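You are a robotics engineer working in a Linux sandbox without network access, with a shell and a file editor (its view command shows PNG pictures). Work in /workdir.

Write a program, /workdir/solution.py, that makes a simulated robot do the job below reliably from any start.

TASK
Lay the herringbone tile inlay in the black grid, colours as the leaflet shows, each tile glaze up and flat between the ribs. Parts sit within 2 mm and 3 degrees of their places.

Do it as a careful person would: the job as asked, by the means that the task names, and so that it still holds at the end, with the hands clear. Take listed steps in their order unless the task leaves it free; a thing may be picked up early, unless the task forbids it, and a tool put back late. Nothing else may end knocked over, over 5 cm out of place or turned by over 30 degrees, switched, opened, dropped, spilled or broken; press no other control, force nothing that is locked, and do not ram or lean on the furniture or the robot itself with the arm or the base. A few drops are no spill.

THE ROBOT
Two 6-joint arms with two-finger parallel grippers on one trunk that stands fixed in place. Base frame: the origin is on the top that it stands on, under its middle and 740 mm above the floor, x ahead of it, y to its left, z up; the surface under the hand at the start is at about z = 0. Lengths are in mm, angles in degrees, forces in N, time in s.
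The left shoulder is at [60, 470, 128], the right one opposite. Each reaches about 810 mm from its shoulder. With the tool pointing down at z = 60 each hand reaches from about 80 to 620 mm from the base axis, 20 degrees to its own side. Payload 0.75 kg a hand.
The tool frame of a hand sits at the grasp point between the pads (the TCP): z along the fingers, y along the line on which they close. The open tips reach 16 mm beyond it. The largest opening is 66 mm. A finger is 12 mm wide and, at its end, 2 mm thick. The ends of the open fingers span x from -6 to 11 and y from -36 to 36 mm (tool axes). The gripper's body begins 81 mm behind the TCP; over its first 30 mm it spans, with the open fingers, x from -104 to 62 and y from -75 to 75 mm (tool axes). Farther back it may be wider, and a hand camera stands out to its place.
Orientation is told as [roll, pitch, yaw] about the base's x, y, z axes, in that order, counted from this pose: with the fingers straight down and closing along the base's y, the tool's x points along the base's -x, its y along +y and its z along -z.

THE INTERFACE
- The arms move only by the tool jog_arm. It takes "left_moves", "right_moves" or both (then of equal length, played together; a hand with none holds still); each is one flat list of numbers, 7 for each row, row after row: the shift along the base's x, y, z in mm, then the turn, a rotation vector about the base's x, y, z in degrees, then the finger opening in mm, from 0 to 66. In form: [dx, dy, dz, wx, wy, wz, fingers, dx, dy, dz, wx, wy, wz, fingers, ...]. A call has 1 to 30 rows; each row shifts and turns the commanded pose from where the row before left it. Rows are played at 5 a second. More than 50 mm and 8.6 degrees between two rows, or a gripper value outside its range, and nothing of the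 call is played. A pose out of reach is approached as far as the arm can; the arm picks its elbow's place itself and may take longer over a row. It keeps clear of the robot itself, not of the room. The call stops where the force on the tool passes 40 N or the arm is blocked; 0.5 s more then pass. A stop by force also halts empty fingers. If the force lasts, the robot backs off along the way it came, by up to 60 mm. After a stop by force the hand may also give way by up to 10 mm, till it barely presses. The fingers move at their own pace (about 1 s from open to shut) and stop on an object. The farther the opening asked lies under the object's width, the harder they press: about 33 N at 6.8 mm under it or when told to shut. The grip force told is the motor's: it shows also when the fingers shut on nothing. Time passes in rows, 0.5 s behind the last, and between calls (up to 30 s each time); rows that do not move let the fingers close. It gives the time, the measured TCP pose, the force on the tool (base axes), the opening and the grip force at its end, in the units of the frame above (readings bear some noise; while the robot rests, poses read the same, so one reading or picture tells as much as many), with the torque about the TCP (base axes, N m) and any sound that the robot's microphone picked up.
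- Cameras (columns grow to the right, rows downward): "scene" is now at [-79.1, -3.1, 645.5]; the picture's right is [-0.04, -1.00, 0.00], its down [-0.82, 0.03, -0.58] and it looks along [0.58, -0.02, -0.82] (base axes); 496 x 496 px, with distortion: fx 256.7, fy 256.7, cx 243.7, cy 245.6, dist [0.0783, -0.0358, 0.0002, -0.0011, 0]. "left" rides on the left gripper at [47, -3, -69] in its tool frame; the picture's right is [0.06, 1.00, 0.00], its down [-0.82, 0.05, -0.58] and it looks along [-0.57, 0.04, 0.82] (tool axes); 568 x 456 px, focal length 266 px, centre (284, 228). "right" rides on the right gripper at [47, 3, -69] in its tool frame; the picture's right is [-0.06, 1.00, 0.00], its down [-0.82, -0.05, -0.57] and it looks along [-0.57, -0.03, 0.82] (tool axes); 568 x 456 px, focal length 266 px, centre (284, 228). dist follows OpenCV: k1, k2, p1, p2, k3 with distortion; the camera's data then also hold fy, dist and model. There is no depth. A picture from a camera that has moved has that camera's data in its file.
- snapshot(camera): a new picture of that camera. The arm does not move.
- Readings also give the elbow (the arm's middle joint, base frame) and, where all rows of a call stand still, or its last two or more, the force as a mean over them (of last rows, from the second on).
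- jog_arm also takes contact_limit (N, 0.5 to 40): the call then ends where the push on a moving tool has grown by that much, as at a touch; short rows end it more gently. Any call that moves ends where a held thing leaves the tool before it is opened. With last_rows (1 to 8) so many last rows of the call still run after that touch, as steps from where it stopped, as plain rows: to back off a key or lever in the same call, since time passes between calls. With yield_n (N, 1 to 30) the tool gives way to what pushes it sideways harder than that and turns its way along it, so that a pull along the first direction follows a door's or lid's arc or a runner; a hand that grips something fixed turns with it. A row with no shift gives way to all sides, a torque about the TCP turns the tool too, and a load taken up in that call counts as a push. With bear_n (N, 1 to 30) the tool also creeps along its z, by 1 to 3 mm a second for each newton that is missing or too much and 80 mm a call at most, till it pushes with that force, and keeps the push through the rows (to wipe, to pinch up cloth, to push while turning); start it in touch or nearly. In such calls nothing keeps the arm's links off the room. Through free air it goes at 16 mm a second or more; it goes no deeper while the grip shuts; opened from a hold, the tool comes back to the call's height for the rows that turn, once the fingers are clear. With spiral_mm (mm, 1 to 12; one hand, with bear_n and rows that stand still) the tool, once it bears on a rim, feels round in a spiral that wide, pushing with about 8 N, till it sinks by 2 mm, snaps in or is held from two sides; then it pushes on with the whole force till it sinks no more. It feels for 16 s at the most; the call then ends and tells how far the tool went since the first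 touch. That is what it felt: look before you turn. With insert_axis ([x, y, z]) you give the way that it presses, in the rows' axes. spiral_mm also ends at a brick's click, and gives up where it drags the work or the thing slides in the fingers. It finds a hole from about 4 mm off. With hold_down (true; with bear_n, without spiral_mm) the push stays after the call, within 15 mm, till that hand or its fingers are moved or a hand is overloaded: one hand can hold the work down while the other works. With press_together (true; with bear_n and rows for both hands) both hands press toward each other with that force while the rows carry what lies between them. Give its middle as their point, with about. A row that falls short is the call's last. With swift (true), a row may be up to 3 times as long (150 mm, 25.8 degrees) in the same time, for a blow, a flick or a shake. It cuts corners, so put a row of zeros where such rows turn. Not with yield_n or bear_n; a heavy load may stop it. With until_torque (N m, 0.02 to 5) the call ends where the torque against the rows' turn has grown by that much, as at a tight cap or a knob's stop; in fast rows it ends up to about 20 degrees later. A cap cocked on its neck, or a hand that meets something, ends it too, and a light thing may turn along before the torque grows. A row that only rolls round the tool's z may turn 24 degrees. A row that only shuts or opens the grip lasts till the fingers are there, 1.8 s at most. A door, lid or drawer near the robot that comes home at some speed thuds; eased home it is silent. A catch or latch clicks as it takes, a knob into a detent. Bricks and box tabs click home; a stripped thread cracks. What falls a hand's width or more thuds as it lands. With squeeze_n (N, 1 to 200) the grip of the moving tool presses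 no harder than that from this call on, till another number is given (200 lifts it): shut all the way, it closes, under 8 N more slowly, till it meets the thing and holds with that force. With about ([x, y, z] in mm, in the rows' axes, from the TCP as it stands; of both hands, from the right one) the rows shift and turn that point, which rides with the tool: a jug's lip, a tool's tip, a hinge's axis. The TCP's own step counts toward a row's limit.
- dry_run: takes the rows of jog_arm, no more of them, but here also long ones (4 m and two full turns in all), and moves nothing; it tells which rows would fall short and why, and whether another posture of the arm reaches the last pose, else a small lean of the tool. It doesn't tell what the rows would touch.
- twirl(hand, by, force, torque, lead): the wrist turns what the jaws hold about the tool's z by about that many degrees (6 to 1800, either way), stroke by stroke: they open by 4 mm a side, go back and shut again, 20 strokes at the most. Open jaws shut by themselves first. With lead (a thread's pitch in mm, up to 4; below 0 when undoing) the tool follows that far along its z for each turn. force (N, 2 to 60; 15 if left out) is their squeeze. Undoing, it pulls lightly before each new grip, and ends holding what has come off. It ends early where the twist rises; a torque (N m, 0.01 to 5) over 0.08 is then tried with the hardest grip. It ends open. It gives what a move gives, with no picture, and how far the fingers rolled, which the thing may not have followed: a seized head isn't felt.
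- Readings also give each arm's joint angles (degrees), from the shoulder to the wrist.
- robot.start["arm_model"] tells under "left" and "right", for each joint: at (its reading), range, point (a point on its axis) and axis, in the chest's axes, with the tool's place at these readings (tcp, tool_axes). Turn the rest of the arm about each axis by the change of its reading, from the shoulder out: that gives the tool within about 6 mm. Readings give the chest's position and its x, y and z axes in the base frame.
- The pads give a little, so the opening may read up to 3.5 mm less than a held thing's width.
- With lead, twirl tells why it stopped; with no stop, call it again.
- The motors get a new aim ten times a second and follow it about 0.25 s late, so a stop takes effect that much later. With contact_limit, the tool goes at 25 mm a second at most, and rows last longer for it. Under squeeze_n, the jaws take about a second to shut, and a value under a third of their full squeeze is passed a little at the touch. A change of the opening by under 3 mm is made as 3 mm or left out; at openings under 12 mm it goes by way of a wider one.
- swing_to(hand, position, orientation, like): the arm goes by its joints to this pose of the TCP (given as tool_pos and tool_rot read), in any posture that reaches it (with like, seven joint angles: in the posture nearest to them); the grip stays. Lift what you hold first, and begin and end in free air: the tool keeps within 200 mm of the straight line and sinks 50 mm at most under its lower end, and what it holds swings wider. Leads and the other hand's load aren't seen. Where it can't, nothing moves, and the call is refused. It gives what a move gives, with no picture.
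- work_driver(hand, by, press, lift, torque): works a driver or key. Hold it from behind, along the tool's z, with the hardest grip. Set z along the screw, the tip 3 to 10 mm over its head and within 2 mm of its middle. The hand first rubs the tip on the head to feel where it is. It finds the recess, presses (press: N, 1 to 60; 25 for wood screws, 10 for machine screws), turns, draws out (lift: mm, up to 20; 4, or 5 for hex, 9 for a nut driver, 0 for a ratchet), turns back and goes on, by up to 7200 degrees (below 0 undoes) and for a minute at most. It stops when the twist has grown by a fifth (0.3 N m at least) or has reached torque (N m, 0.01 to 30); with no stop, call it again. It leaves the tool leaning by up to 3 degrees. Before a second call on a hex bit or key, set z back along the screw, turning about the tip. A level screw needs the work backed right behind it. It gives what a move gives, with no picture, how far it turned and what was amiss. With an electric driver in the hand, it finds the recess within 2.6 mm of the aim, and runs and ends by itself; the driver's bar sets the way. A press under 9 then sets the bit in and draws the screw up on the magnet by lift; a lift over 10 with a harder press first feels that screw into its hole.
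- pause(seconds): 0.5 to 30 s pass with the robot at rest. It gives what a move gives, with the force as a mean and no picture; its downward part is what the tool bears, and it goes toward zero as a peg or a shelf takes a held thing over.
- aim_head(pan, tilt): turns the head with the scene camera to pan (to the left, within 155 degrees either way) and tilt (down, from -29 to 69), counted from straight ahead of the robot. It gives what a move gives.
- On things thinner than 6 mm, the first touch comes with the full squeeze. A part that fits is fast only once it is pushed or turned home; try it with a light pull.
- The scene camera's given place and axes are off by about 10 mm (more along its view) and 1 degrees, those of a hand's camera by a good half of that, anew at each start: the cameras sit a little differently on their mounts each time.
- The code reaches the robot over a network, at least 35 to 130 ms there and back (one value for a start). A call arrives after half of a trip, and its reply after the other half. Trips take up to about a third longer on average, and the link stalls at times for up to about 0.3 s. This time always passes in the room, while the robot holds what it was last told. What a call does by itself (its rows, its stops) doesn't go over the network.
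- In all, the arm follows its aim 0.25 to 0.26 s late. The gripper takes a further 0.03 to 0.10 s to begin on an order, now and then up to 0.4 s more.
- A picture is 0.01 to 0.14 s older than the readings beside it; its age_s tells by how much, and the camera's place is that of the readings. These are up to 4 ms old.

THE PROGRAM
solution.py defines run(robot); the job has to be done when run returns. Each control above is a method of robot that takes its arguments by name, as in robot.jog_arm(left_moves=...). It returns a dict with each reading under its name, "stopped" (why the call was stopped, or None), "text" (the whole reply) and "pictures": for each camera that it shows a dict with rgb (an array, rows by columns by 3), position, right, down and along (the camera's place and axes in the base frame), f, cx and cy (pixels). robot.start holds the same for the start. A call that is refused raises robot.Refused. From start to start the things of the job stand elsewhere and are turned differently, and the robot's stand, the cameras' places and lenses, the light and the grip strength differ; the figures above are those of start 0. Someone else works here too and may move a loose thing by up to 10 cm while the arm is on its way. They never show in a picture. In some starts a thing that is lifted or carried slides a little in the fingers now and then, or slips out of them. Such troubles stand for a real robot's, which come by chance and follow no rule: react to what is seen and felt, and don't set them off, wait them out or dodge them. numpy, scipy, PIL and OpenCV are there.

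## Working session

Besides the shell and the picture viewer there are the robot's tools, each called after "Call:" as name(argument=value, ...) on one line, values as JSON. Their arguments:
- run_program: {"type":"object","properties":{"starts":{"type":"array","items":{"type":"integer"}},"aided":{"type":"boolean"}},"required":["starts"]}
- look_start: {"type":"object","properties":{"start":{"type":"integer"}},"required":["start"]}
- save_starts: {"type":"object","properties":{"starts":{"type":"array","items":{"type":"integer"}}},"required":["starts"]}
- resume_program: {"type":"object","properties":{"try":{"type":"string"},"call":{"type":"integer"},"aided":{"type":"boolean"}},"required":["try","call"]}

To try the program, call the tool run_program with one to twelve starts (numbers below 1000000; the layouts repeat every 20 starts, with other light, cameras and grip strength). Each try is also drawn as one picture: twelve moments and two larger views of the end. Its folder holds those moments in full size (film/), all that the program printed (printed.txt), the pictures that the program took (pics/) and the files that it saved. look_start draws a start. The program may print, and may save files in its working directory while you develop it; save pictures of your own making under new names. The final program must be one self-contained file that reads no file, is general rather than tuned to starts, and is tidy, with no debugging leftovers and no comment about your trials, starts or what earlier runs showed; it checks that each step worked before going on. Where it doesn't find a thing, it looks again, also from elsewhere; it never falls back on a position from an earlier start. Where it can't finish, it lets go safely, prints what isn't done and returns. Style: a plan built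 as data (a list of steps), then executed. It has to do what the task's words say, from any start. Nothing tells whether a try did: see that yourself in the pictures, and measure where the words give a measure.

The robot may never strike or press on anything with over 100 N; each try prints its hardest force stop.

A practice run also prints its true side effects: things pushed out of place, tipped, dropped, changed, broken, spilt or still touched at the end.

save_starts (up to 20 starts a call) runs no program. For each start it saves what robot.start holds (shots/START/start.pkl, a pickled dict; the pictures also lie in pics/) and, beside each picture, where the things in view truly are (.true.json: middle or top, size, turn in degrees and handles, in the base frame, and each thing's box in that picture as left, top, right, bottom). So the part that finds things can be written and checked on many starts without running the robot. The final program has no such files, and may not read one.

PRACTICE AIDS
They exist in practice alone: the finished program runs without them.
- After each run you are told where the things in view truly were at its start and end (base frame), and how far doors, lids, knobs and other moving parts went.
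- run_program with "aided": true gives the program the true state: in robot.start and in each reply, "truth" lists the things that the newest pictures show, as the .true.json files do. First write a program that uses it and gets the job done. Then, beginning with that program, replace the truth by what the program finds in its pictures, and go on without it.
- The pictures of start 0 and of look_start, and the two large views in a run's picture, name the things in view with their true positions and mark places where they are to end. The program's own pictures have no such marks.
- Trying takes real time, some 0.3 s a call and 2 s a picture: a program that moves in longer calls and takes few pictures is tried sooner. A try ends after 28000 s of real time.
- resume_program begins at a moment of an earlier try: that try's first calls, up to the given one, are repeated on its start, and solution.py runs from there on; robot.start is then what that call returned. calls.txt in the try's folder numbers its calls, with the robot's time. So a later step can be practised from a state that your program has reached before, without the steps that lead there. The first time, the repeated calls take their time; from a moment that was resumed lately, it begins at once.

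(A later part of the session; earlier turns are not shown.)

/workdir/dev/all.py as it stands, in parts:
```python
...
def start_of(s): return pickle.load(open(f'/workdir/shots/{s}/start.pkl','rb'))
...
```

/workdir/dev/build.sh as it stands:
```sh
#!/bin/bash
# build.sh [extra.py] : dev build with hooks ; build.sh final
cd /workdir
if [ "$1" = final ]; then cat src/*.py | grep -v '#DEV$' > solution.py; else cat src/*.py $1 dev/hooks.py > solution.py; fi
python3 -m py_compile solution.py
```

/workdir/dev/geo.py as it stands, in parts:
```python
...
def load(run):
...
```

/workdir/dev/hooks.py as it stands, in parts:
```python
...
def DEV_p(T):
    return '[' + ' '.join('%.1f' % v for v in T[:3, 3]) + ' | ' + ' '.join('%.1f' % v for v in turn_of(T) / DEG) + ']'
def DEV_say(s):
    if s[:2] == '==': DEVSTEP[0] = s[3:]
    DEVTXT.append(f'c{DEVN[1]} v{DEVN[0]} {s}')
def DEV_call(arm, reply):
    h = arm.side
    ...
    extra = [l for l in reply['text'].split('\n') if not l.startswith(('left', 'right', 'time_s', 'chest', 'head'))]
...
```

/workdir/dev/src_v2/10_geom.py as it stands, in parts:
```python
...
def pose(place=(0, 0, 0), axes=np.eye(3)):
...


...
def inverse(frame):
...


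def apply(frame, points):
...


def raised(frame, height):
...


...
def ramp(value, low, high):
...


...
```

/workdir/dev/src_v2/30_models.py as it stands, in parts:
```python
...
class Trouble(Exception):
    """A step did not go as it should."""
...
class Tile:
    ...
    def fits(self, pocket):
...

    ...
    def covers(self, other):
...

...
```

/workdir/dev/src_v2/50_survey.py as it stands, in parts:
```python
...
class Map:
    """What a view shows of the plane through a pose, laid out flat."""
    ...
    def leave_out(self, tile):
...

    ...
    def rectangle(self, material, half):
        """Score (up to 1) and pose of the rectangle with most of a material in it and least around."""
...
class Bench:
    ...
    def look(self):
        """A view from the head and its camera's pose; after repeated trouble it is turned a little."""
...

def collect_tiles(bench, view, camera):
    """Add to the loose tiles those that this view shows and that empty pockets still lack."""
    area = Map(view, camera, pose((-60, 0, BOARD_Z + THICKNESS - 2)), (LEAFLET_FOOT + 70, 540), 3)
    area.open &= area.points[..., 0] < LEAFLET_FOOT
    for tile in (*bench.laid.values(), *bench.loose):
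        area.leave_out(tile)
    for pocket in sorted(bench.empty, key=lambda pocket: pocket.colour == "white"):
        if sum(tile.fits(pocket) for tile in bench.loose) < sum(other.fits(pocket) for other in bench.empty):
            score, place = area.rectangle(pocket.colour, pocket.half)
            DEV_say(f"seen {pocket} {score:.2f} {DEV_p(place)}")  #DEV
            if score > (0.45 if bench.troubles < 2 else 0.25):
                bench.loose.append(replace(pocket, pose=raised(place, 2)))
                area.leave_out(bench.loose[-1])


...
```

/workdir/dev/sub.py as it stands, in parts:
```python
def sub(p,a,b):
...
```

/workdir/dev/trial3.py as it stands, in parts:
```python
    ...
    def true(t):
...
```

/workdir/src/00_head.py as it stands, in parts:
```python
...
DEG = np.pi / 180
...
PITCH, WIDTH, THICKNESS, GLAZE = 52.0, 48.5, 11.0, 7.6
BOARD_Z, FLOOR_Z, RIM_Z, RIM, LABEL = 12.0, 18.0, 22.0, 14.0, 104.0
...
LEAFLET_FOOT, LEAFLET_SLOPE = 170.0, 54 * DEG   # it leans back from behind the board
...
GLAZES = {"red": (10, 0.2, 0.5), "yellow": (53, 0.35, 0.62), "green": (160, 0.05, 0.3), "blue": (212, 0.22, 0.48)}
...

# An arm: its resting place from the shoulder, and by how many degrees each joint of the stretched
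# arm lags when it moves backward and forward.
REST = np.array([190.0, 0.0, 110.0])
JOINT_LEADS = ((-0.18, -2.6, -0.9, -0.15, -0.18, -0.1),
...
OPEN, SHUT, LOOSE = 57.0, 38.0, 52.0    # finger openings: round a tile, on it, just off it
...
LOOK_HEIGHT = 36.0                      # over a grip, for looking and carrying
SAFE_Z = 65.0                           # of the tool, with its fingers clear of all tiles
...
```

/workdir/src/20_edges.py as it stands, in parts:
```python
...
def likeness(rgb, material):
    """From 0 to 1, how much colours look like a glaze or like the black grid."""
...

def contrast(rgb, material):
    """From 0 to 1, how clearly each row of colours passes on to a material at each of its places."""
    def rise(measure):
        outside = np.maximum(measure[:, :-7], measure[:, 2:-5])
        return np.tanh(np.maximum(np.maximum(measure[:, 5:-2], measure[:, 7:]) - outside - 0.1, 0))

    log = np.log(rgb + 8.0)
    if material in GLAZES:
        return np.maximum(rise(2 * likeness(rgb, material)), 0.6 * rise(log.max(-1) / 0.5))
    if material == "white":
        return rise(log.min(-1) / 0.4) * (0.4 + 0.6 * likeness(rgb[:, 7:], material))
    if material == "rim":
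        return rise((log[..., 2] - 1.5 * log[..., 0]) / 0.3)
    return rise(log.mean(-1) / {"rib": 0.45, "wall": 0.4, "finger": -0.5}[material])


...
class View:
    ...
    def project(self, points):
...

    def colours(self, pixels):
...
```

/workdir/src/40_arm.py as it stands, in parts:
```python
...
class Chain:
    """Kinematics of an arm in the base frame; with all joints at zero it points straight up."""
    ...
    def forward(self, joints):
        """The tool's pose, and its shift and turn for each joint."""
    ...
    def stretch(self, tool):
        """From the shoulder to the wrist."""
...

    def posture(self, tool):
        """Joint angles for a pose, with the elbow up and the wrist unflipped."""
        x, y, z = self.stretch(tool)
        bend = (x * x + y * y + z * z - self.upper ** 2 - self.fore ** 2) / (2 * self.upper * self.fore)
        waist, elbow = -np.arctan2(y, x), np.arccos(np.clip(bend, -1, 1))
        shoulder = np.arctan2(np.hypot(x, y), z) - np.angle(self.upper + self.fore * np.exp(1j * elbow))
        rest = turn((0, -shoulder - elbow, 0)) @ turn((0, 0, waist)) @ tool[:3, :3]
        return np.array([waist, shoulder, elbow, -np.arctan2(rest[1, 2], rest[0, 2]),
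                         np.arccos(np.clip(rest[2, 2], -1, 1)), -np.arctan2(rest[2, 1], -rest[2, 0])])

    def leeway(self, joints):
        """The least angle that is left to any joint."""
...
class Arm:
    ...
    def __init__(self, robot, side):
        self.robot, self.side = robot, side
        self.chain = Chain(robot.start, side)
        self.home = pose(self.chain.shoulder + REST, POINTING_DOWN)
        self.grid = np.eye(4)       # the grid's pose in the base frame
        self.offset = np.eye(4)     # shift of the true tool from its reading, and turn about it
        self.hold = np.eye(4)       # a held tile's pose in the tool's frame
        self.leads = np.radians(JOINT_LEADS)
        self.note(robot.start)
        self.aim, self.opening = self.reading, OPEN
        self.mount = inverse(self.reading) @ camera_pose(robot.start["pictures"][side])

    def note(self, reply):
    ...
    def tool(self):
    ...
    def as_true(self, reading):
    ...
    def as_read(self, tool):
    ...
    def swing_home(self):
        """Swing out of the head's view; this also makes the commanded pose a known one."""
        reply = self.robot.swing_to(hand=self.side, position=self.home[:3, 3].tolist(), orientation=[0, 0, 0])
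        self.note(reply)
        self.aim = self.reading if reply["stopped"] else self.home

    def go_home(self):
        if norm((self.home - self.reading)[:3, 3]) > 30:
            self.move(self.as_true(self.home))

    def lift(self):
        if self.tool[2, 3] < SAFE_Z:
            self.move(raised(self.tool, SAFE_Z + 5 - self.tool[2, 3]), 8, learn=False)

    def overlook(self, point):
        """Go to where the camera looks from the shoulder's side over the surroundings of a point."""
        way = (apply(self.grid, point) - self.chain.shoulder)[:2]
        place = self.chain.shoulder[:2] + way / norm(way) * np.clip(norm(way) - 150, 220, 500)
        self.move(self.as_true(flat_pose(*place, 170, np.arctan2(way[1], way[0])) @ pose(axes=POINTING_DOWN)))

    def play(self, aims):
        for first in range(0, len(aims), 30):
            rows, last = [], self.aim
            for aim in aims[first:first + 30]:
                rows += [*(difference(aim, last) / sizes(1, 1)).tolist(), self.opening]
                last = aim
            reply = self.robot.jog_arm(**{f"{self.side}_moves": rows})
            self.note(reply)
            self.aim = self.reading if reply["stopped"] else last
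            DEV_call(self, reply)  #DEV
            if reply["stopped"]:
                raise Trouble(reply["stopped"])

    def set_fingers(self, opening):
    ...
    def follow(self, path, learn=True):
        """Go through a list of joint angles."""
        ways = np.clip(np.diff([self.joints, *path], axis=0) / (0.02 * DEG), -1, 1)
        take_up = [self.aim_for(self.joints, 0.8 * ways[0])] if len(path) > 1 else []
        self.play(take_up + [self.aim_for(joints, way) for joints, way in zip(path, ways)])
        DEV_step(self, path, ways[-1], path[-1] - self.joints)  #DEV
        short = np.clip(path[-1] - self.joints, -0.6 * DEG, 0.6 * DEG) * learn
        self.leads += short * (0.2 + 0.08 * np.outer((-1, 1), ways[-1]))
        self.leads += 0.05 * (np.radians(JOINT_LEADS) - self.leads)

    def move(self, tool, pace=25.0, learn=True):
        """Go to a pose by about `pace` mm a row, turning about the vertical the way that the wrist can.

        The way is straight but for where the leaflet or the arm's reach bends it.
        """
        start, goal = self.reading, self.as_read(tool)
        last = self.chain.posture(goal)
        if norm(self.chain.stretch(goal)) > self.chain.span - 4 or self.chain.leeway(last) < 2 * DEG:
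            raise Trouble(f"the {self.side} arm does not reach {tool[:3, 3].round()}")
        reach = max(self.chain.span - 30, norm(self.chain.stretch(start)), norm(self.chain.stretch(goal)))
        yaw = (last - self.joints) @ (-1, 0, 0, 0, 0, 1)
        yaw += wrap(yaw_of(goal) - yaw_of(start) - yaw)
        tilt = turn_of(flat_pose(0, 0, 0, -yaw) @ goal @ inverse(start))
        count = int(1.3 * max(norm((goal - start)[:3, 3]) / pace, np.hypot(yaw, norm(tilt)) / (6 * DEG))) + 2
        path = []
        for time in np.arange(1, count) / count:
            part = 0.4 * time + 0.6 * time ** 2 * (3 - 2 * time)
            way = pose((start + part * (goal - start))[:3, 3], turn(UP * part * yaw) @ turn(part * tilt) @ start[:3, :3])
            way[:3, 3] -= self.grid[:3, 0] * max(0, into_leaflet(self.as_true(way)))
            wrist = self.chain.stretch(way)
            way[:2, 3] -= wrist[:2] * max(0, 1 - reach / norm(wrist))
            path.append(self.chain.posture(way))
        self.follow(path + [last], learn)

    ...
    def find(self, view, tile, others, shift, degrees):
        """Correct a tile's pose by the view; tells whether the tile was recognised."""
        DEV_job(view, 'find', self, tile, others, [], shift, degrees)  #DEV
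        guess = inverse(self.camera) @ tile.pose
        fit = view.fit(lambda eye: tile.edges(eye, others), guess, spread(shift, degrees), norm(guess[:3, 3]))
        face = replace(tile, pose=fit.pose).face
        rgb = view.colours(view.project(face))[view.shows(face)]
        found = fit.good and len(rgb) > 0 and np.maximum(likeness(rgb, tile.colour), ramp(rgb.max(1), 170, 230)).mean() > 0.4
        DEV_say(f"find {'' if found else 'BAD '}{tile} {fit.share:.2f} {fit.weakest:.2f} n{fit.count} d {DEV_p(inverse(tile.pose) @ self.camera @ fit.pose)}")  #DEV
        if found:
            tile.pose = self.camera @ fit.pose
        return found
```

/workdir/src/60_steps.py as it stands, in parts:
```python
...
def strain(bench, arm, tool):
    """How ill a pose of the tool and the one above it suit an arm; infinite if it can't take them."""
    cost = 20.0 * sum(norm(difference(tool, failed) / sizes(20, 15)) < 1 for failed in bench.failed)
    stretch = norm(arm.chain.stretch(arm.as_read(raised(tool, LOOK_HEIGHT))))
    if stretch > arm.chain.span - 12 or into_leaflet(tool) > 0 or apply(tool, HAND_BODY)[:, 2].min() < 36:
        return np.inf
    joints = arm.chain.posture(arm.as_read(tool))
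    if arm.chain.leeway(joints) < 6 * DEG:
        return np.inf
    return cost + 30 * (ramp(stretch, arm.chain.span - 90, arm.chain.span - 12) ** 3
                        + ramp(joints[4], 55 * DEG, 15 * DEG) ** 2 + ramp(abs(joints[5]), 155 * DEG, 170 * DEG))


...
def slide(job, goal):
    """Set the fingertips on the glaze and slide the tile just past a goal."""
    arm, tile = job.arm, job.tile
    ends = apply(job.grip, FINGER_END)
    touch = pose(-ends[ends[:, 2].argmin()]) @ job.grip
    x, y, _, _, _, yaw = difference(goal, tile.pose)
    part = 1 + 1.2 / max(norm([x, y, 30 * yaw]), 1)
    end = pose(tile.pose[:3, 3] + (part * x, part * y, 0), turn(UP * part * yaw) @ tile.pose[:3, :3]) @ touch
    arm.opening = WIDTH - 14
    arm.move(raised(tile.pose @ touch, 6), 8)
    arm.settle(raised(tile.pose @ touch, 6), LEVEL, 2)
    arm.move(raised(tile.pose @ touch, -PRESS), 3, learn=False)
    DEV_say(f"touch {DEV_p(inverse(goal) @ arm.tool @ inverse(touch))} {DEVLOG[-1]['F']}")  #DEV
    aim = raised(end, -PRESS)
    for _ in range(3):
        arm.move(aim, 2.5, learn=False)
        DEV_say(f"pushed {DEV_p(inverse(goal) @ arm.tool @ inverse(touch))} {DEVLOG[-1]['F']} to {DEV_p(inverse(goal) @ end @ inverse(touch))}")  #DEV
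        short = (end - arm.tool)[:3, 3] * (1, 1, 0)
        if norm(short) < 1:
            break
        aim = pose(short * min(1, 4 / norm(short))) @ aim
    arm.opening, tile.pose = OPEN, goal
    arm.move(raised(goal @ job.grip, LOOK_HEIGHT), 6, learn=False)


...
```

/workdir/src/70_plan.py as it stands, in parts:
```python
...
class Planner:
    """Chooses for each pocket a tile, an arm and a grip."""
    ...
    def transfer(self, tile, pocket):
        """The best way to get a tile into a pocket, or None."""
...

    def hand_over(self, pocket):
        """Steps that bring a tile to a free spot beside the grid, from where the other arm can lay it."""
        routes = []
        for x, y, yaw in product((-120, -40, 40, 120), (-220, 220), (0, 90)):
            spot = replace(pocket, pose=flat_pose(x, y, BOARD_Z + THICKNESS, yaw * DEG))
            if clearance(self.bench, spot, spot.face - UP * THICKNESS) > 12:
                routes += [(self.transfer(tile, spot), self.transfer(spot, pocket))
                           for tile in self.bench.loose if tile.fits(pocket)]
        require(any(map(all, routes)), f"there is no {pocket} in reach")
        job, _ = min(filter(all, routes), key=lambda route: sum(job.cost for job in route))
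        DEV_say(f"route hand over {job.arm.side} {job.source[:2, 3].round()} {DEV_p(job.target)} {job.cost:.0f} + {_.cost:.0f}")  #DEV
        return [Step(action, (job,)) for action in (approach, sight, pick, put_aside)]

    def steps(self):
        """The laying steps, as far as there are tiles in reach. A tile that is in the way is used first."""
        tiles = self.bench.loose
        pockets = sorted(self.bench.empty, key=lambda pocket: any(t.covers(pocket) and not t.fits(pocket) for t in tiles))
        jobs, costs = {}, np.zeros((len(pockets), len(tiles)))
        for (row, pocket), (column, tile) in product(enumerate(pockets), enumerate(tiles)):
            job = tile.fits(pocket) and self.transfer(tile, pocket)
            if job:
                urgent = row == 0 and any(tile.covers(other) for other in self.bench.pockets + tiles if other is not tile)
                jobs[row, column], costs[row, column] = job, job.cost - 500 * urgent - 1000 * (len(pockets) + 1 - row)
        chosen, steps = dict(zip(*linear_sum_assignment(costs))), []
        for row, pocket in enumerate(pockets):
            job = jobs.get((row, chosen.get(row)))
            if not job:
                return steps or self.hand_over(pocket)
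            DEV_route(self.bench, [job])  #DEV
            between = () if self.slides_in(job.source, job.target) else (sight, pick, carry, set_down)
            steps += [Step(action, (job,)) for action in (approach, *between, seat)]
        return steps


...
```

```bash
cd /workdir && cat dev/hooks.py dev/trial4.py dev/sub.py dev/g.sh dev/all.py; cat dev/t_col.py dev/t_scene.py dev/t_plan.py; ls runs shots | head -80
```

```text
import pickle, os, time
np.set_printoptions(precision=2, suppress=True, linewidth=200)
DEVLOG = []; DEVTXT = []; DEVN = [0, 0]
def DEV_p(T):
    return '[' + ' '.join('%.1f' % v for v in T[:3, 3]) + ' | ' + ' '.join('%.1f' % v for v in turn_of(T) / DEG) + ']'
def DEV_say(s):
    if s[:2] == '==': DEVSTEP[0] = s[3:]
    DEVTXT.append(f'c{DEVN[1]} v{DEVN[0]} {s}')
def DEV_call(arm, reply):
    h = arm.side
    DEVLOG.append(dict(k='call', n=DEVN[1], side=h, aim=arm.aim, reading=arm.reading, q=arm.joints, gap=arm.gap, F=reply[h + '_force'], grip=reply[h + '_grasp_force'], t=reply['time_s']))
    extra = [l for l in reply['text'].split('\n') if not l.startswith(('left', 'right', 'time_s', 'chest', 'head'))]
    if extra or reply['stopped']: DEV_say(f"TEXT {extra} {reply['stopped']}")
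def DEV_step(arm, path, way, short):
    DEVLOG[-1].update(goal=path[-1], way=way, short=short, leads=arm.leads.copy(), rows=len(path))
def DEV_view(view, picture, arm):
    DEVN[0] += 1; view.n = DEVN[0]
    DEVLOG.append(dict(k='view', n=view.n, call=DEVN[1], side=arm and arm.side, tool=arm and arm.tool, mount=arm and arm.mount, gap=arm and arm.gap, truth=DEVTRUTH[0],
                       pic={k: (cv2.imencode('.png', v)[1] if k == 'rgb' else v) for k, v in picture.items()}))
    view.log = DEVLOG[-1]; view.log['fits'] = []; view.log['jobs'] = []
    return view
def DEV_job(view, kind, arm, tile, a, b, shift, degrees):
    T = lambda t: (t.colour, t.cells, t.pose.copy())
    if hasattr(view, 'log'): view.log['jobs'].append(dict(kind=kind, tool=arm.tool, tile=tile and T(tile), a=[T(t) for t in a], b=[T(t) for t in b], shift=shift, degrees=degrees, step=DEVSTEP[0], reading=arm.reading, grid=arm.grid))
DEVSTEP = ['']; DEVG = [None]
def DEV_true(T):
    tr = DEVTRUTH[0] or []
    us = [u for u in tr if 'inlay tile' in u['name']]
    if not us or DEVG[0] is None: return ''
    u = min(us, key=lambda u: norm(u['centre'] - DEVG[0] - T[:3, 3]))
    return f"true {apply(inverse(T), u['centre'] - DEVG[0]) + (0, 0, 5) + 0} yaw {(u['yaw'] + 45) % 90 - 45} tilt {u['tilt']}"
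def DEV_seat(bench, job, off):
    DEV_say(f"SEAT {'ABCDEFGHIJKL'[bench.pockets.index(job.pocket)]} {DEV_p(inverse(job.target) @ job.tile.pose)} ptp {np.ptp(off[:, 2]):.1f} over {abs(off[:, :2]).max():.1f} {DEV_true(job.target)}")
def DEV_route(bench, route):
    DEV_say('route ' + ' + '.join(f"{j.tile} {j.source[:2, 3].round()} {j.arm.side[0]} ->{'ABCDEFGHIJKL'[bench.pockets.index(j.pocket)]} lean {np.degrees(np.arctan2(j.grip[0, 2], -j.grip[2, 2])):.0f} shift {apply(j.grip, FINGER_END.mean(0))[0]:.0f} ext " + ','.join('%.0f' % norm(j.arm.chain.stretch(j.arm.as_read(X @ j.grip))) for X in (j.source, j.target)) + ' roll ' + ','.join('%.0f' % np.degrees(j.arm.chain.posture(j.arm.as_read(X @ j.grip))[5]) for X in (j.source, j.target)) + f" cost {j.cost:.0f}" for j in route))
def DEV_fit(v):
    if not hasattr(v, 'log') or not v.last: return
    frame, edges, place, found, st, miss = v.last
    v.log['fits'].append((v.project(apply(frame, edges.point)).astype('f4'), found, frame))
DEVTRUTH = [None]
class DEVRobot:
    def __init__(s, r): s.r = r; s.start = r.start; s.Refused = r.Refused
    def __getattr__(s, k):
        def f(**kw):
            out = getattr(s.r, k)(**kw); DEVN[1] += 1; DEVTRUTH[0] = out.get('truth'); return out
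        return f
def DEV_dump():
    pickle.dump(DEVLOG, open('log.pkl', 'wb')); open('log.txt', 'w').write('\n'.join(DEVTXT) + '\n')
_run = run
def run(robot):
    t = time.time()
    for u in robot.start.get('truth', []):
        if u['name'] == 'setting grid': DEVG[0] = np.array(u['centre']) * (1, 1, 0)
    try: _run(DEVRobot(robot))
    finally: DEV_say('real time %.0f' % (time.time() - t)); DEV_dump()


_set_down = set_down; RNG = [None]
def set_down(bench, job):
    if RNG[0] is None: RNG[0] = np.random.default_rng(int(abs(bench.robot.start['left_tool_pos'][1]) * 10))
    r = RNG[0]; m = r.choice([-1, 1], 3) * r.uniform(2.3, 3.8, 3) * [(1, 0, 0), (0, 1, 0), (1, 0, 0), (0, 1, 0), (1, 1, 0), (0, 0, 2 / job.tile.cells), (.5, .5, 1), (2, 2, 0)][r.integers(8)]
    DEV_say(f"pre perturbed {m}")
    _set_down(bench, replace(job, target=job.target @ flat_pose(m[0], m[1], 0, m[2] * DEG)))
    job.tile.pose = job.target
def sub(p,a,b):
    p=__import__('glob').glob(f'/workdir/src/{p}*')[0] if '/' not in p else p
    s=open(p).read(); assert s.count(a)==1,(p,a,s.count(a)); open(p,'w').write(s.replace(a,b))
#!/bin/bash
# g.sh run pattern [fromview toview]
grep -E "$2" /workdir/runs/$1/log.txt | awk -v a=${3:-0} -v b=${4:-9999} '{v=substr($2,2)+0; if(v>=a&&v<=b) print}' | sed 's/^c[0-9]* //' | cut -c1-${W:-125}
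import glob,pickle,json,sys
for f in sorted(glob.glob('/workdir/src/*.py')): exec(compile(open(f).read(),f,'exec'))
if 'run' not in globals(): run=None
exec(open('/workdir/dev/hooks.py').read())
def start_of(s): return pickle.load(open(f'/workdir/shots/{s}/start.pkl','rb'))
def log_of(r): return pickle.load(open(f'/workdir/runs/{r}/log.pkl','rb'))
def pic_of(e): return {k:(cv2.imdecode(v,1) if k=='rgb' else v) for k,v in e['pic'].items()}
def mont(ims,cols,out='/workdir/dev/a.png',sc=1):
    ims=list(ims)
    while len(ims)%cols: ims.append(ims[0]*0)
    m=np.vstack([np.hstack(ims[k:k+cols]) for k in range(0,len(ims),cols)]); cv2.imwrite(out,cv2.resize(m,None,fx=sc,fy=sc,interpolation=cv2.INTER_AREA if sc<=1 else cv2.INTER_CUBIC))
exec(open('/workdir/dev/replay.py').read())
R={}
for run in sys.argv[1:]:
  for e in log_of(run):
    if e['k']!='view' or not e['side']: continue
    for j in e['jobs'][:2]:
        if j['kind']!='find' or j['step'] not in('pick','carry','seat'): continue
        arm=RArm(e,j); v=arm.look(); t=Tile(*j['tile']); face=apply(inverse(arm.camera),t.face)
        rgb=v.colours(v.project(face))[v.shows(face)]
        R.setdefault(t.colour,[]).append([likeness(rgb,c).mean() for c in (*COLOURS,'grid')]+[np.median(rgb.mean(1))/100])
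for c,r in R.items(): r=np.sort(r,0); print(c,len(r),'\n low',r[0],r[1],'\n high',r[-2],r[-1])
exec(open('/workdir/dev/all.py').read())
COL='blue white yellow white green green red red white white yellow blue'.split()
class Fake:
    Refused=KeyError
    def __init__(s,st,pic): s.start=st; s.pic=pic
    def snapshot(s,camera): return {'pictures':{'scene':s.pic}}
Arm.go_home=lambda s:None
def test(name,st,pic,T):
    b=Bench(Fake(st,pic)); DEVTXT.clear(); t0=time.time()
    g=np.array([t for t in T if t['name']=='setting grid'][0]['centre'])*(1,1,0)
    try:
        find_grid(b)
        try: read_leaflet(b)
        except Trouble as e: pass
        for p,c in zip(b.pockets,'blue white yellow green green white red white red white yellow blue'.split()): p.colour=c
        collect_tiles(b,*b.look())
    except Trouble as e: print(e)
    tl=[(t,c) for t,c in zip([t for t in T if 'inlay tile' in t['name']],COL)]
    E=np.array([min(((t.pose[:2,3]-(u['centre']-g)[:2]) for u,c in tl if c==t.colour),key=norm) for t in b.loose]+[[0,0]])
    sc=[float(l.split()[6]) for l in DEVTXT if 'seen' in l]
    print(name,DEVTXT[0][6:].replace('np.float64',''),[l[-17:] for l in DEVTXT if 'leaflet' in l],len(b.loose),min(sc+[9]),abs(E).max(0),'%.1fs'%(time.time()-t0))
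if __name__=='__main__':
    for r in (0,1,2,8):
        L=log_of(f'005_start{r}'); test(r,L[0],L[1]['pictures']['scene'],L[0]['truth']); print([l for l in DEVTXT if 'leaflet' in l])
    for s in range(20):
        st=start_of(s); test(s,st,st['pictures']['scene'],json.load(open(glob.glob(f'/workdir/shots/{s}/pics/*scene*true.json')[0]))['things'])
exec(open('/workdir/dev/all.py').read())
COL='blue white yellow white green green red red white white yellow blue'.split()
for s in range(20):
    class R: start=start_of(s)
    T=json.load(open(glob.glob(f'/workdir/shots/{s}/pics/*scene*true.json')[0]))['things']
    g=np.array([t for t in T if t['name']=='setting grid'][0]['centre'])*(1,1,0)
    b=Bench(R); DEVTXT.clear()
    for a in b.arms: a.grid=pose(g); assert norm(a.chain.forward(a.joints)[0]-a.reading)<1e-6
    for p,c in zip(b.pockets,'blue white yellow green green white red white red white yellow blue'.split()): p.colour=c
    b.loose=[Tile(c,1+(t['size'][0]>60),flat_pose(*(t['centre']-g)[:2],23,t['yaw']*DEG)) for t,c in zip(T,COL)]
    t0=time.time(); st=Planner(b).steps()
    print(s,g[:2],len(st),'%.1fs'%(time.time()-t0),' '.join(l.split()[-1] for l in DEVTXT))
    for l in DEVTXT:
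        if s in map(int,sys.argv[1:]) or '+' in l or 'lean 0' in l or int(l.split()[-1])>35: print('   ',l[12:])
print(np.degrees(a.chain.limits))
runs:
002_start0
003_start0
004_start0
005_start0
005_start1
005_start2
005_start8
006_start0
006_start7
007_start0
008_start0
009_start0
009_start8
010_start2
010_start5
011_start1
012_start2
012_start5
013_start0
013_start28
013_start5
014_start1

shots:
0
1
10
11
12
13
14
15
16
17
18
19
2
3
4
5
6
7
8
9
```

```bash
cd /workdir && cp -r src dev/src_v3 && cat > /tmp/e1.py <<'EOF'
exec(open('/workdir/dev/sub.py').read())
# 1 slide
sub('60', """    arm.opening, tile.pose = OPEN, goal
    arm.move(raised(goal @ job.grip, LOOK_HEIGHT), 6, learn=False)""", """    arm.move(raised(arm.tool, 9), 4, learn=False)
    arm.opening, tile.pose = OPEN, goal
    arm.move(raised(goal @ job.grip, LOOK_HEIGHT), 8)""")
# 2 colour
sub('20', '''def contrast(rgb, material):''', '''def has_glaze(rgb, colour):
    """Whether the colours of a face are those of a glaze; white may be grey in the hand's shadow."""
    shares = {name: likeness(rgb, name).mean() for name in GLAZES}
    return shares[colour] > 0.25 if colour in shares else max(shares.values()) < 0.3 and np.median(rgb) > 105


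def contrast(rgb, material):''')
sub('40', "np.maximum(likeness(rgb, tile.colour), ramp(rgb.max(1), 170, 230)).mean() > 0.4", "has_glaze(rgb, tile.colour)")
# 3 out of reach
sub('40', '''    def posture(self, tool):''', '''    def outward(self, tool):
        """From the arm's own column to the hand's body, as seen from above."""
        return (apply(tool, (0, 0, -100)) - self.shoulder)[:2]

    def posture(self, tool):''')
sub('40', """        self.aim, self.opening = self.reading, OPEN
""", """        self.aim, self.opening = self.reading, OPEN
        self.astray = True          # whether the robot's own aim may be another one
""")
sub('40', """        self.note(reply)
        self.aim = self.reading if reply["stopped"] else self.home

    def go_home(self):
        if norm((self.home - self.reading)[:3, 3]) > 30:
            self.move(self.as_true(self.home))

    def lift(self):
        if self.tool[2, 3] < SAFE_Z:
            self.move(raised(self.tool, SAFE_Z + 5 - self.tool[2, 3]), 8, learn=False)
""", """        self.note(reply)
        self.astray = bool(reply["stopped"])
        self.aim = self.reading if self.astray else self.home

    def go_home(self):
        if norm((self.home - self.reading)[:3, 3]) > 30:
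            self.move(self.as_true(self.home))
        if self.astray:
            self.swing_home()

    def lift(self):
        if self.tool[2, 3] < SAFE_Z:
            self.move(raised(self.tool, SAFE_Z + 5 - self.tool[2, 3]), 8, learn=False)
        if self.astray:
            self.go_home()
""")
sub('40', """            self.aim = self.reading if reply["stopped"] else last
            DEV_call(self, reply)  #DEV
            if reply["stopped"]:
                raise Trouble(reply["stopped"])
""", """            self.aim = last
            DEV_call(self, reply)  #DEV
            if reply["stopped"] or "out of reach" in reply["text"]:
                self.aim, self.astray = self.reading, True
                raise Trouble(reply["stopped"] or f"the {self.side} arm falls short")
""")
sub('40', "-0.6 * DEG, 0.6 * DEG) * learn", "-0.6 * DEG, 0.6 * DEG) * (learn and not self.astray)")
sub('40', "The way is straight but for where the leaflet or the arm's reach bends it.", "The way is straight but for where the leaflet, the arm's reach or its own column bends it.")
sub('40', """        yaw = (last - self.joints)""", """        berth = min(BERTH, norm(self.chain.outward(start)), norm(self.chain.outward(goal)))
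        yaw = (last - self.joints)""")
sub('40', """            wrist = self.chain.stretch(way)
            way[:2, 3] -= wrist[:2] * max(0, 1 - reach / norm(wrist))
""", """            wrist, body = self.chain.stretch(way), self.chain.outward(way)
            way[:2, 3] += body * max(0, berth / norm(body) - 1) - wrist[:2] * max(0, 1 - reach / norm(wrist))
""")
sub('00', """# An arm: its resting place from the shoulder, and by how many degrees each joint of the stretched
# arm lags when it moves backward and forward.
REST = np.array([190.0, 0.0, 110.0])""", """# An arm: how far its hand keeps from its column, its resting place from the shoulder, and by how
# many degrees each joint of the stretched arm lags when it moves backward and forward.
BERTH = 215.0
REST = np.array([BERTH, 0.0, 110.0])""")
sub('60', """    joints = arm.chain.posture(arm.as_read(tool))
    if arm.chain.leeway(joints) < 6 * DEG:
        return np.inf
""", """    joints = arm.chain.posture(arm.as_read(tool))
    if arm.chain.leeway(joints) < 6 * DEG:
        return np.inf
    cost += 2 * max(0, BERTH - norm(arm.chain.outward(arm.as_read(tool))))
""")
sub('/workdir/dev/hooks.py', "if not l.startswith(('left', 'right', 'time_s', 'chest', 'head'))]", "if not l.startswith(('left_', 'right_', 'time_s', 'chest', 'head'))]")
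EOF
python3 /tmp/e1.py; cat dev/t_dry.py; cat dev/trial5.py; cat > /tmp/r.py <<'EOF'
exec(open('/workdir/dev/all.py').read())
for s in range(20):
    T=json.load(open(glob.glob(f'/workdir/shots/{s}/pics/*scene*true.json')[0]))['things']
    st=start_of(s); sh=[Chain(st,h).shoulder for h in('left','right')]
    r=sorted(min(norm((t['centre']-x)[:2]) for x in sh) for t in T if 'inlay tile' in t['name'])
    print(s,np.round(r[:3]),[(t['name'],t['centre'][:2],t['size']) for t in T if 'board' in t['name']][:1])
EOF
python3 /tmp/r.py
```

```text
exec(open('/workdir/dev/all.py').read())
import re,collections
D=pickle.load(open('runs/014_start1/dry.pkl','rb')); c=Chain(start_of(1),'left')
why=[(re.findall(r'row \d+: ([^;]*)',t) or [t[:40]])[0] for T,t in D]
print(collections.Counter(why))
im=np.full((700,1400,3),255,'u1')
for (T,t),w in zip(D,why):
    col=(0,160,0) if 'every' in w else (0,0,255) if 'body' in w else (255,0,0)
    q=c.posture(T)
    mid=apply(T,(0,0,-100))-c.shoulder
    cv2.circle(im,(int(350+q[5]/DEG*1.9),int(700-(norm(mid[:2])-80)*2.6)),3,col,-1)
    cv2.circle(im,(int(1400-(T[1,3]+120)*1.05),int(700-(T[0,3]-60)*2)),3,col,-1)
for r in range(100,340,20): cv2.putText(im,str(r),(0,int(700-(r-80)*2.6)),0,.4,(0,0,0))
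for r in range(100,380,40): cv2.putText(im,str(r),(700,int(700-(r-60)*2)),0,.4,(0,0,0))
cv2.imwrite('dev/a.png',im)


def run(robot):
    b = Bench(robot); arm = b.arms[0]
    for a in b.arms: a.swing_home()
    r = np.random.default_rng(0); out = []; shown = 0
    for k in range(500):
        rad, ang = r.uniform(130, 300), r.uniform(-75, 10) * DEG
        x, y = 60 + rad * np.cos(ang), 470 + rad * np.sin(ang)
        if k >= 400: x, y = r.uniform(120, 280), r.uniform(-100, 250)
        yaw = r.uniform(-170, 170) * DEG + np.arctan2(y - 470, x - 60)
        T = flat_pose(x, y, r.choice([23, 23, 60]), yaw) @ grip_of(r.choice(list(LEANS)))
        if arm.chain.leeway(arm.chain.posture(T)) < 4 * DEG or norm(arm.chain.stretch(T)) > 590: continue
        mid = pose((250, 470, 238), turn(UP * yaw) @ POINTING_DOWN); rows = []
        rows += [0, 0, 0, 0, 0, yaw / DEG / 2, 57] * 2
        if abs(yaw) > 160 * DEG: 
            mid = pose((250, 300, 238), mid[:3, :3]); rows = [0, -170, 0, 0, 0, 0, 57] + rows
        rows += [*(difference(T, mid) / sizes(1, 1)).tolist(), 57]
        try: rep = robot.dry_run(left_moves=rows)
        except robot.Refused as e: print('refused', e); continue
        out.append((T, rep['text']))
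        if len(out) < 3: print({k: v for k, v in rep.items() if k != 'truth'})
    pickle.dump(out, open('dry.pkl', 'wb'))
    T = flat_pose(194, 344, 23, -90 * DEG) @ grip_of(-22)
    T = min((T, flat_pose(194, 344, 23, 90 * DEG) @ grip_of(-22)), key=lambda T: norm(arm.chain.stretch(T)))
    arm.move(raised(T, 40))
    rep = robot.jog_arm(left_moves=[-5, 5, -5, 0, 0, 0, 57] * 4)
    print({k: v for k, v in rep.items() if k != 'truth'})
0 [279. 299. 312.] [('tile work board', [375.0, -30.0], [800.0, 340.0, 20.0])]
1 [279. 285. 312.] [('tile work board', [375.0, -30.0], [800.0, 340.0, 20.0])]
2 [249. 278. 313.] [('tile work board', [375.0, -80.0], [800.0, 340.0, 20.0])]
3 [279. 293. 308.] [('tile work board', [375.0, 20.0], [800.0, 340.0, 20.0])]
4 [275. 286. 316.] [('tile work board', [375.0, 20.0], [800.0, 340.0, 20.0])]
5 [218. 287. 293.] [('tile work board', [375.0, -130.0], [800.0, 340.0, 20.0])]
6 [279. 289. 312.] [('tile work board', [375.0, -30.0], [800.0, 340.0, 20.0])]
7 [279. 300. 312.] [('tile work board', [375.0, -30.0], [800.0, 340.0, 20.0])]
8 [245. 249. 255.] [('tile work board', [325.0, 20.0], [800.0, 340.0, 20.0])]
9 [278. 289. 299.] [('tile work board', [375.0, -30.0], [800.0, 340.0, 20.0])]
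10 [278. 289. 312.] [('tile work board', [375.0, -30.0], [800.0, 340.0, 20.0])]
11 [279. 289. 312.] [('tile work board', [375.0, -30.0], [800.0, 340.0, 20.0])]
12 [254. 289. 312.] [('tile work board', [375.0, -30.0], [800.0, 340.0, 20.0])]
13 [236. 280. 313.] [('tile work board', [375.0, -80.0], [800.0, 340.0, 20.0])]
14 [278. 289. 312.] [('tile work board', [375.0, -30.0], [800.0, 340.0, 20.0])]
15 [284. 289. 312.] [('tile work board', [375.0, -30.0], [800.0, 340.0, 20.0])]
16 [279. 281. 290.] [('tile work board', [375.0, -30.0], [800.0, 340.0, 20.0])]
17 [245. 255. 264.] [('tile work board', [325.0, 20.0], [800.0, 340.0, 20.0])]
18 [279. 289. 312.] [('tile work board', [375.0, -30.0], [800.0, 340.0, 20.0])]
19 [279. 291. 301.] [('tile work board', [375.0, -30.0], [800.0, 340.0, 20.0])]
```

```bash
cd /workdir && cat > /tmp/e2.py <<'EOF'
exec(open('/workdir/dev/sub.py').read())
# 4 order
sub('70', "def hand_over(self, pocket):", "def hand_over(self, tiles, pocket):")
sub('70', """                routes += [(self.transfer(tile, spot), self.transfer(spot, pocket))
                           for tile in self.bench.loose if tile.fits(pocket)]""", """                routes += [(self.transfer(tile, spot), self.transfer(spot, pocket)) for tile in tiles if tile.fits(pocket)]""")
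sub('70', '''        """The laying steps, as far as there are tiles in reach. A tile that is in the way is used first."""
        tiles = self.bench.loose
        pockets = sorted(self.bench.empty, key=lambda pocket: any(t.covers(pocket) and not t.fits(pocket) for t in tiles))
''', '''        """The laying steps, as far as there are tiles in reach."""
        tiles, pockets = self.work()
''')
sub('70', '''    def steps(self):''', '''    def work(self):
        """The tiles and pockets to plan for: all in the leaflet's order, but first a tile astray on the grid."""
        strays = [tile for tile in self.bench.loose if any(map(tile.covers, self.bench.pockets))]
        for pocket, tile in product(self.bench.empty, strays):
            if tile.fits(pocket) and not any(other.covers(pocket) for other in strays if other is not tile):
                return [tile], [pocket]
        return self.bench.loose, self.bench.empty

    def steps(self):''')
sub('70', """                urgent = row == 0 and any(tile.covers(other) for other in self.bench.pockets + tiles if other is not tile)
                jobs[row, column], costs[row, column] = job, job.cost - 500 * urgent - 1000 * (len(pockets) + 1 - row)
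""", """                jobs[row, column], costs[row, column] = job, job.cost - 1000 * (len(pockets) + 1 - row)
""")
sub('70', "self.hand_over(pocket)", "self.hand_over(tiles, pocket)")
# 5 survey
s=open('/workdir/src/50_survey.py').read()
i=s.index('def collect_tiles')
s=s[:i]+'''def collect_tiles(bench, sights):
    """The tiles that the empty pockets lack, each where some (view, camera) shows it best.

    White ones come last, since glare makes any glaze look white.
    """
    areas = [Map(*sight, pose((-60, 0, BOARD_Z + THICKNESS - 2)), (LEAFLET_FOOT + 60, 540), 3) for sight in sights]
    for area, tile in product(areas, bench.laid.values()):
        area.leave_out(tile)
    tiles = []
    for pocket in sorted(bench.empty, key=lambda pocket: pocket.colour == "white"):
        score, place = max((area.rectangle(pocket.colour, pocket.half) for area in areas), key=lambda found: found[0])
        DEV_say(f"seen {pocket} {score:.2f} {DEV_p(place)}")  #DEV
        if score > (0.45 if bench.troubles < 2 else 0.25):
            tiles.append(replace(pocket, pose=raised(place, 2)))
            for area in areas:
                area.leave_out(tiles[-1])
    return tiles


def survey(bench):
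    """Check the laid tiles and find the loose ones; the hands look too if any is missing or trouble lasts."""
    view, camera = bench.look()
    for pocket in list(bench.laid):
        rgb = view.colours(view.project(apply(inverse(camera), pocket.face)))
        if likeness(rgb, "grid").mean() > 0.5 > likeness(rgb, pocket.colour).mean():
            del bench.laid[pocket]
    sights = [(view, camera)]
    bench.loose = collect_tiles(bench, sights)
    for side, (arm, sign) in product((280, 60), zip(bench.arms, (1, -1))):
        if len(bench.loose) < len(bench.empty) or bench.troubles % 4 == 3:
            arm.overlook((0, sign * side, 0))
            sights.append((arm.look(), arm.camera))
            arm.go_home()
            bench.loose = collect_tiles(bench, sights)
    for tile in bench.loose:
        if any(map(tile.covers, bench.pockets)):
            tile.pose = raised(tile.pose, THICKNESS)
    bench.surveyed = True
'''
open('/workdir/src/50_survey.py','w').write(s)
sub('/workdir/dev/t_scene.py',"collect_tiles(b,*b.look())","b.loose=collect_tiles(b,[b.look()])")
EOF
python3 /tmp/e2.py && python3 dev/t_plan.py 2>&1 | cut -c1-150 | head -40 && python3 dev/t_scene.py 2>&1 | cut -c1-170 | grep -v "^\['c0"
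```

```text
0 [385. -30.] 72 0.2s 6 9 12 6 9 4 9 6 6 8 10 6
1 [385. -30.] 72 0.2s 6 9 12 6 9 4 9 6 6 8 10 6
2 [385. -80.] 72 0.2s 9 27 9 6 8 4 12 6 5 7 12 6
3 [385.  20.] 72 0.2s 6 7 13 6 11 5 8 6 6 5 9 7
4 [385.  20.] 72 0.2s 6 7 14 6 11 5 9 6 6 5 9 7
5 [ 385. -130.] 42 0.2s 20 8 10 13 6 4 10
6 [385. -30.] 72 0.2s 7 10 12 6 9 4 9 6 6 7 10 6
7 [385. -30.] 72 0.2s 6 9 13 6 9 4 9 6 6 8 10 7
8 [335.  20.] 72 0.2s 7 5 10 5 9 5 10 6 6 5 10 7
9 [385. -30.] 72 0.2s 6 9 12 6 9 4 9 6 6 8 10 6
10 [385. -30.] 72 0.2s 6 9 12 6 8 4 9 6 6 8 10 7
11 [385. -30.] 72 0.2s 6 9 12 6 9 4 9 6 6 8 10 6
12 [385. -30.] 72 0.2s 6 9 12 6 9 4 9 6 6 8 10 7
13 [385. -80.] 72 0.2s 9 27 10 6 9 4 12 6 5 7 11 7
14 [385. -30.] 72 0.2s 7 9 12 6 9 4 9 6 6 8 10 7
15 [385. -30.] 72 0.2s 6 9 12 6 8 4 9 6 6 8 10 6
16 [385. -30.] 72 0.2s 6 8 13 6 9 4 10 6 6 7 10 7
17 [335.  20.] 72 0.2s 7 7 10 5 10 5 10 6 6 5 9 6
18 [385. -30.] 72 0.2s 7 9 12 6 9 4 9 6 6 8 10 7
19 [385. -30.] 72 0.2s 6 9 12 6 9 4 9 6 6 8 10 7
[[-175.    -92.77   -9.23 -175.   -105.03 -175.  ]
 [ 175.     81.23  166.77  175.    125.97  175.  ]]
0 grid 0.88 0.71 0.57 [383.3 -18.8 -12.6 | 0.6 1.0 0.2] ['0.60 bwyggwrwrwyb'] 12 0.76 [2. 5.] 4.6s
1 grid 0.95 0.72 0.60 [384.2 -36.7 11.0 | 0.1 0.0 0.3] ['0.45 bwyggwrwrwyb'] 12 0.8 [5. 4.] 4.7s
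2 grid 0.92 0.69 0.52 [374.4 -87.6 -11.3 | 0.4 0.3 -0.1] ['0.55 bwyggwrwrwyb'] 12 0.8 [5. 4.] 4.1s
8  grid 0.90 0.71 0.66 [334.8 6.5 -0.8 | -0.0 0.4 -0.4] ['0.54 bwyggwrwrwyb'] 12 0.83 [5. 4.] 4.1s
0  grid 0.88 0.69 0.50 [383.9 -18.7 -13.5 | 0.5 1.0 0.2] ['0.64 bwyggwrwrwyb'] 12 0.76 [2. 5.] 4.3s
1  grid 0.96 0.68 0.53 [383.5 -36.7 11.6 | 0.1 -0.0 0.3] ['0.71 bwyggwrwrwyb'] 12 0.81 [5. 4.] 4.4s
2  grid 0.89 0.61 0.48 [374.1 -87.7 -10.7 | 0.6 0.1 -0.1] ['0.62 bwyggwrwrwyb'] 12 0.81 [5. 4.] 4.5s
3  grid 0.93 0.81 0.75 [383.4 17.4 -8.8 | -0.2 0.3 0.5] ['0.69 bwyggwrwrwyb'] 12 0.71 [2. 5.] 4.2s
4  grid 0.94 0.71 0.55 [374.4 26.2 3.8 | 0.3 1.0 -0.1] ['0.75 bwyggwrwrwyb'] 12 0.85 [2. 4.] 4.1s
5  grid 0.91 0.64 0.53 [391.4 -117.7 -6.4 | 0.2 0.5 1.0] ['0.51 bwyggwrwrwyb'] 12 0.57 [ 5. 33.] 4.3s
6  grid 0.92 0.69 0.53 [368.7 -7.2 1.3 | 0.5 1.0 0.3] ['0.69 bwyggwrwrwyb'] 12 0.88 [3. 5.] 4.2s
7  grid 0.87 0.62 0.54 [388.1 -39.1 -12.1 | -0.0 0.3 -0.1] ['0.28 bwyggwrwrwyb'] 12 0.86 [5. 7.] 4.1s
8  grid 0.91 0.66 0.57 [335.0 6.4 -1.0 | 0.0 0.4 -0.3] ['0.64 bwyggwrwrwyb'] 12 0.66 [5. 6.] 4.5s
9  grid 0.90 0.64 0.48 [386.9 -33.8 1.1 | 0.1 0.7 1.5] ['0.75 bwyggwrwrwyb'] 12 0.84 [5. 7.] 4.2s
10  grid 0.95 0.67 0.63 [395.1 -11.4 3.3 | 1.0 -0.3 0.9] ['0.44 bwyggwrwrwyb'] 12 0.76 [5. 4.] 4.3s
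11  grid 0.94 0.72 0.59 [379.4 -20.4 18.8 | 0.0 0.2 0.2] ['0.00 bwyggwrwwwyb'] 12 0.87 [2. 4.] 4.2s
12  grid 0.92 0.65 0.54 [375.9 -19.8 -6.8 | -0.2 1.1 1.7] ['0.75 bwyggwrwrwyb'] 12 0.9 [5. 4.] 3.7s
13  grid 0.85 0.71 0.59 [396.5 -70.8 -2.3 | 0.7 0.3 0.5] ['0.76 bwyggwrwrwyb'] 12 0.77 [5. 6.] 4.3s
14  grid 0.93 0.68 0.58 [370.3 -43.4 -5.2 | -0.4 1.0 -0.4] ['0.82 bwyggwrwrwyb'] 12 0.9 [5. 4.] 4.6s
15  grid 0.88 0.71 0.64 [380.8 -35.3 27.3 | -0.7 -0.4 0.4] ['0.55 bwyggwrwrwyb'] 12 0.87 [5. 4.] 4.8s
16  grid 0.89 0.68 0.55 [372.2 -9.3 -17.0 | 0.2 0.9 1.4] ['0.57 bwyggwrwrwyb'] 12 0.76 [4. 4.] 4.7s
17  grid 0.93 0.68 0.56 [339.0 34.5 -6.1 | 0.1 0.3 -0.2] ['0.54 bwyggwrwrwyb'] 12 0.53 [5. 9.] 4.6s
18  grid 0.75 0.63 0.55 [381.1 -33.3 21.9 | -0.1 -0.1 -0.1] ['0.77 bwyggwrwrwyb'] 12 0.87 [5. 4.] 4.7s
19  grid 0.92 0.62 0.52 [366.9 -24.4 13.9 | -0.7 0.6 0.8] ['0.65 bwyggwrwrwyb'] 12 0.65 [2. 5.] 4.5s
```

```bash
cd /workdir
dev/build.sh && nproc
```

```text
2
```

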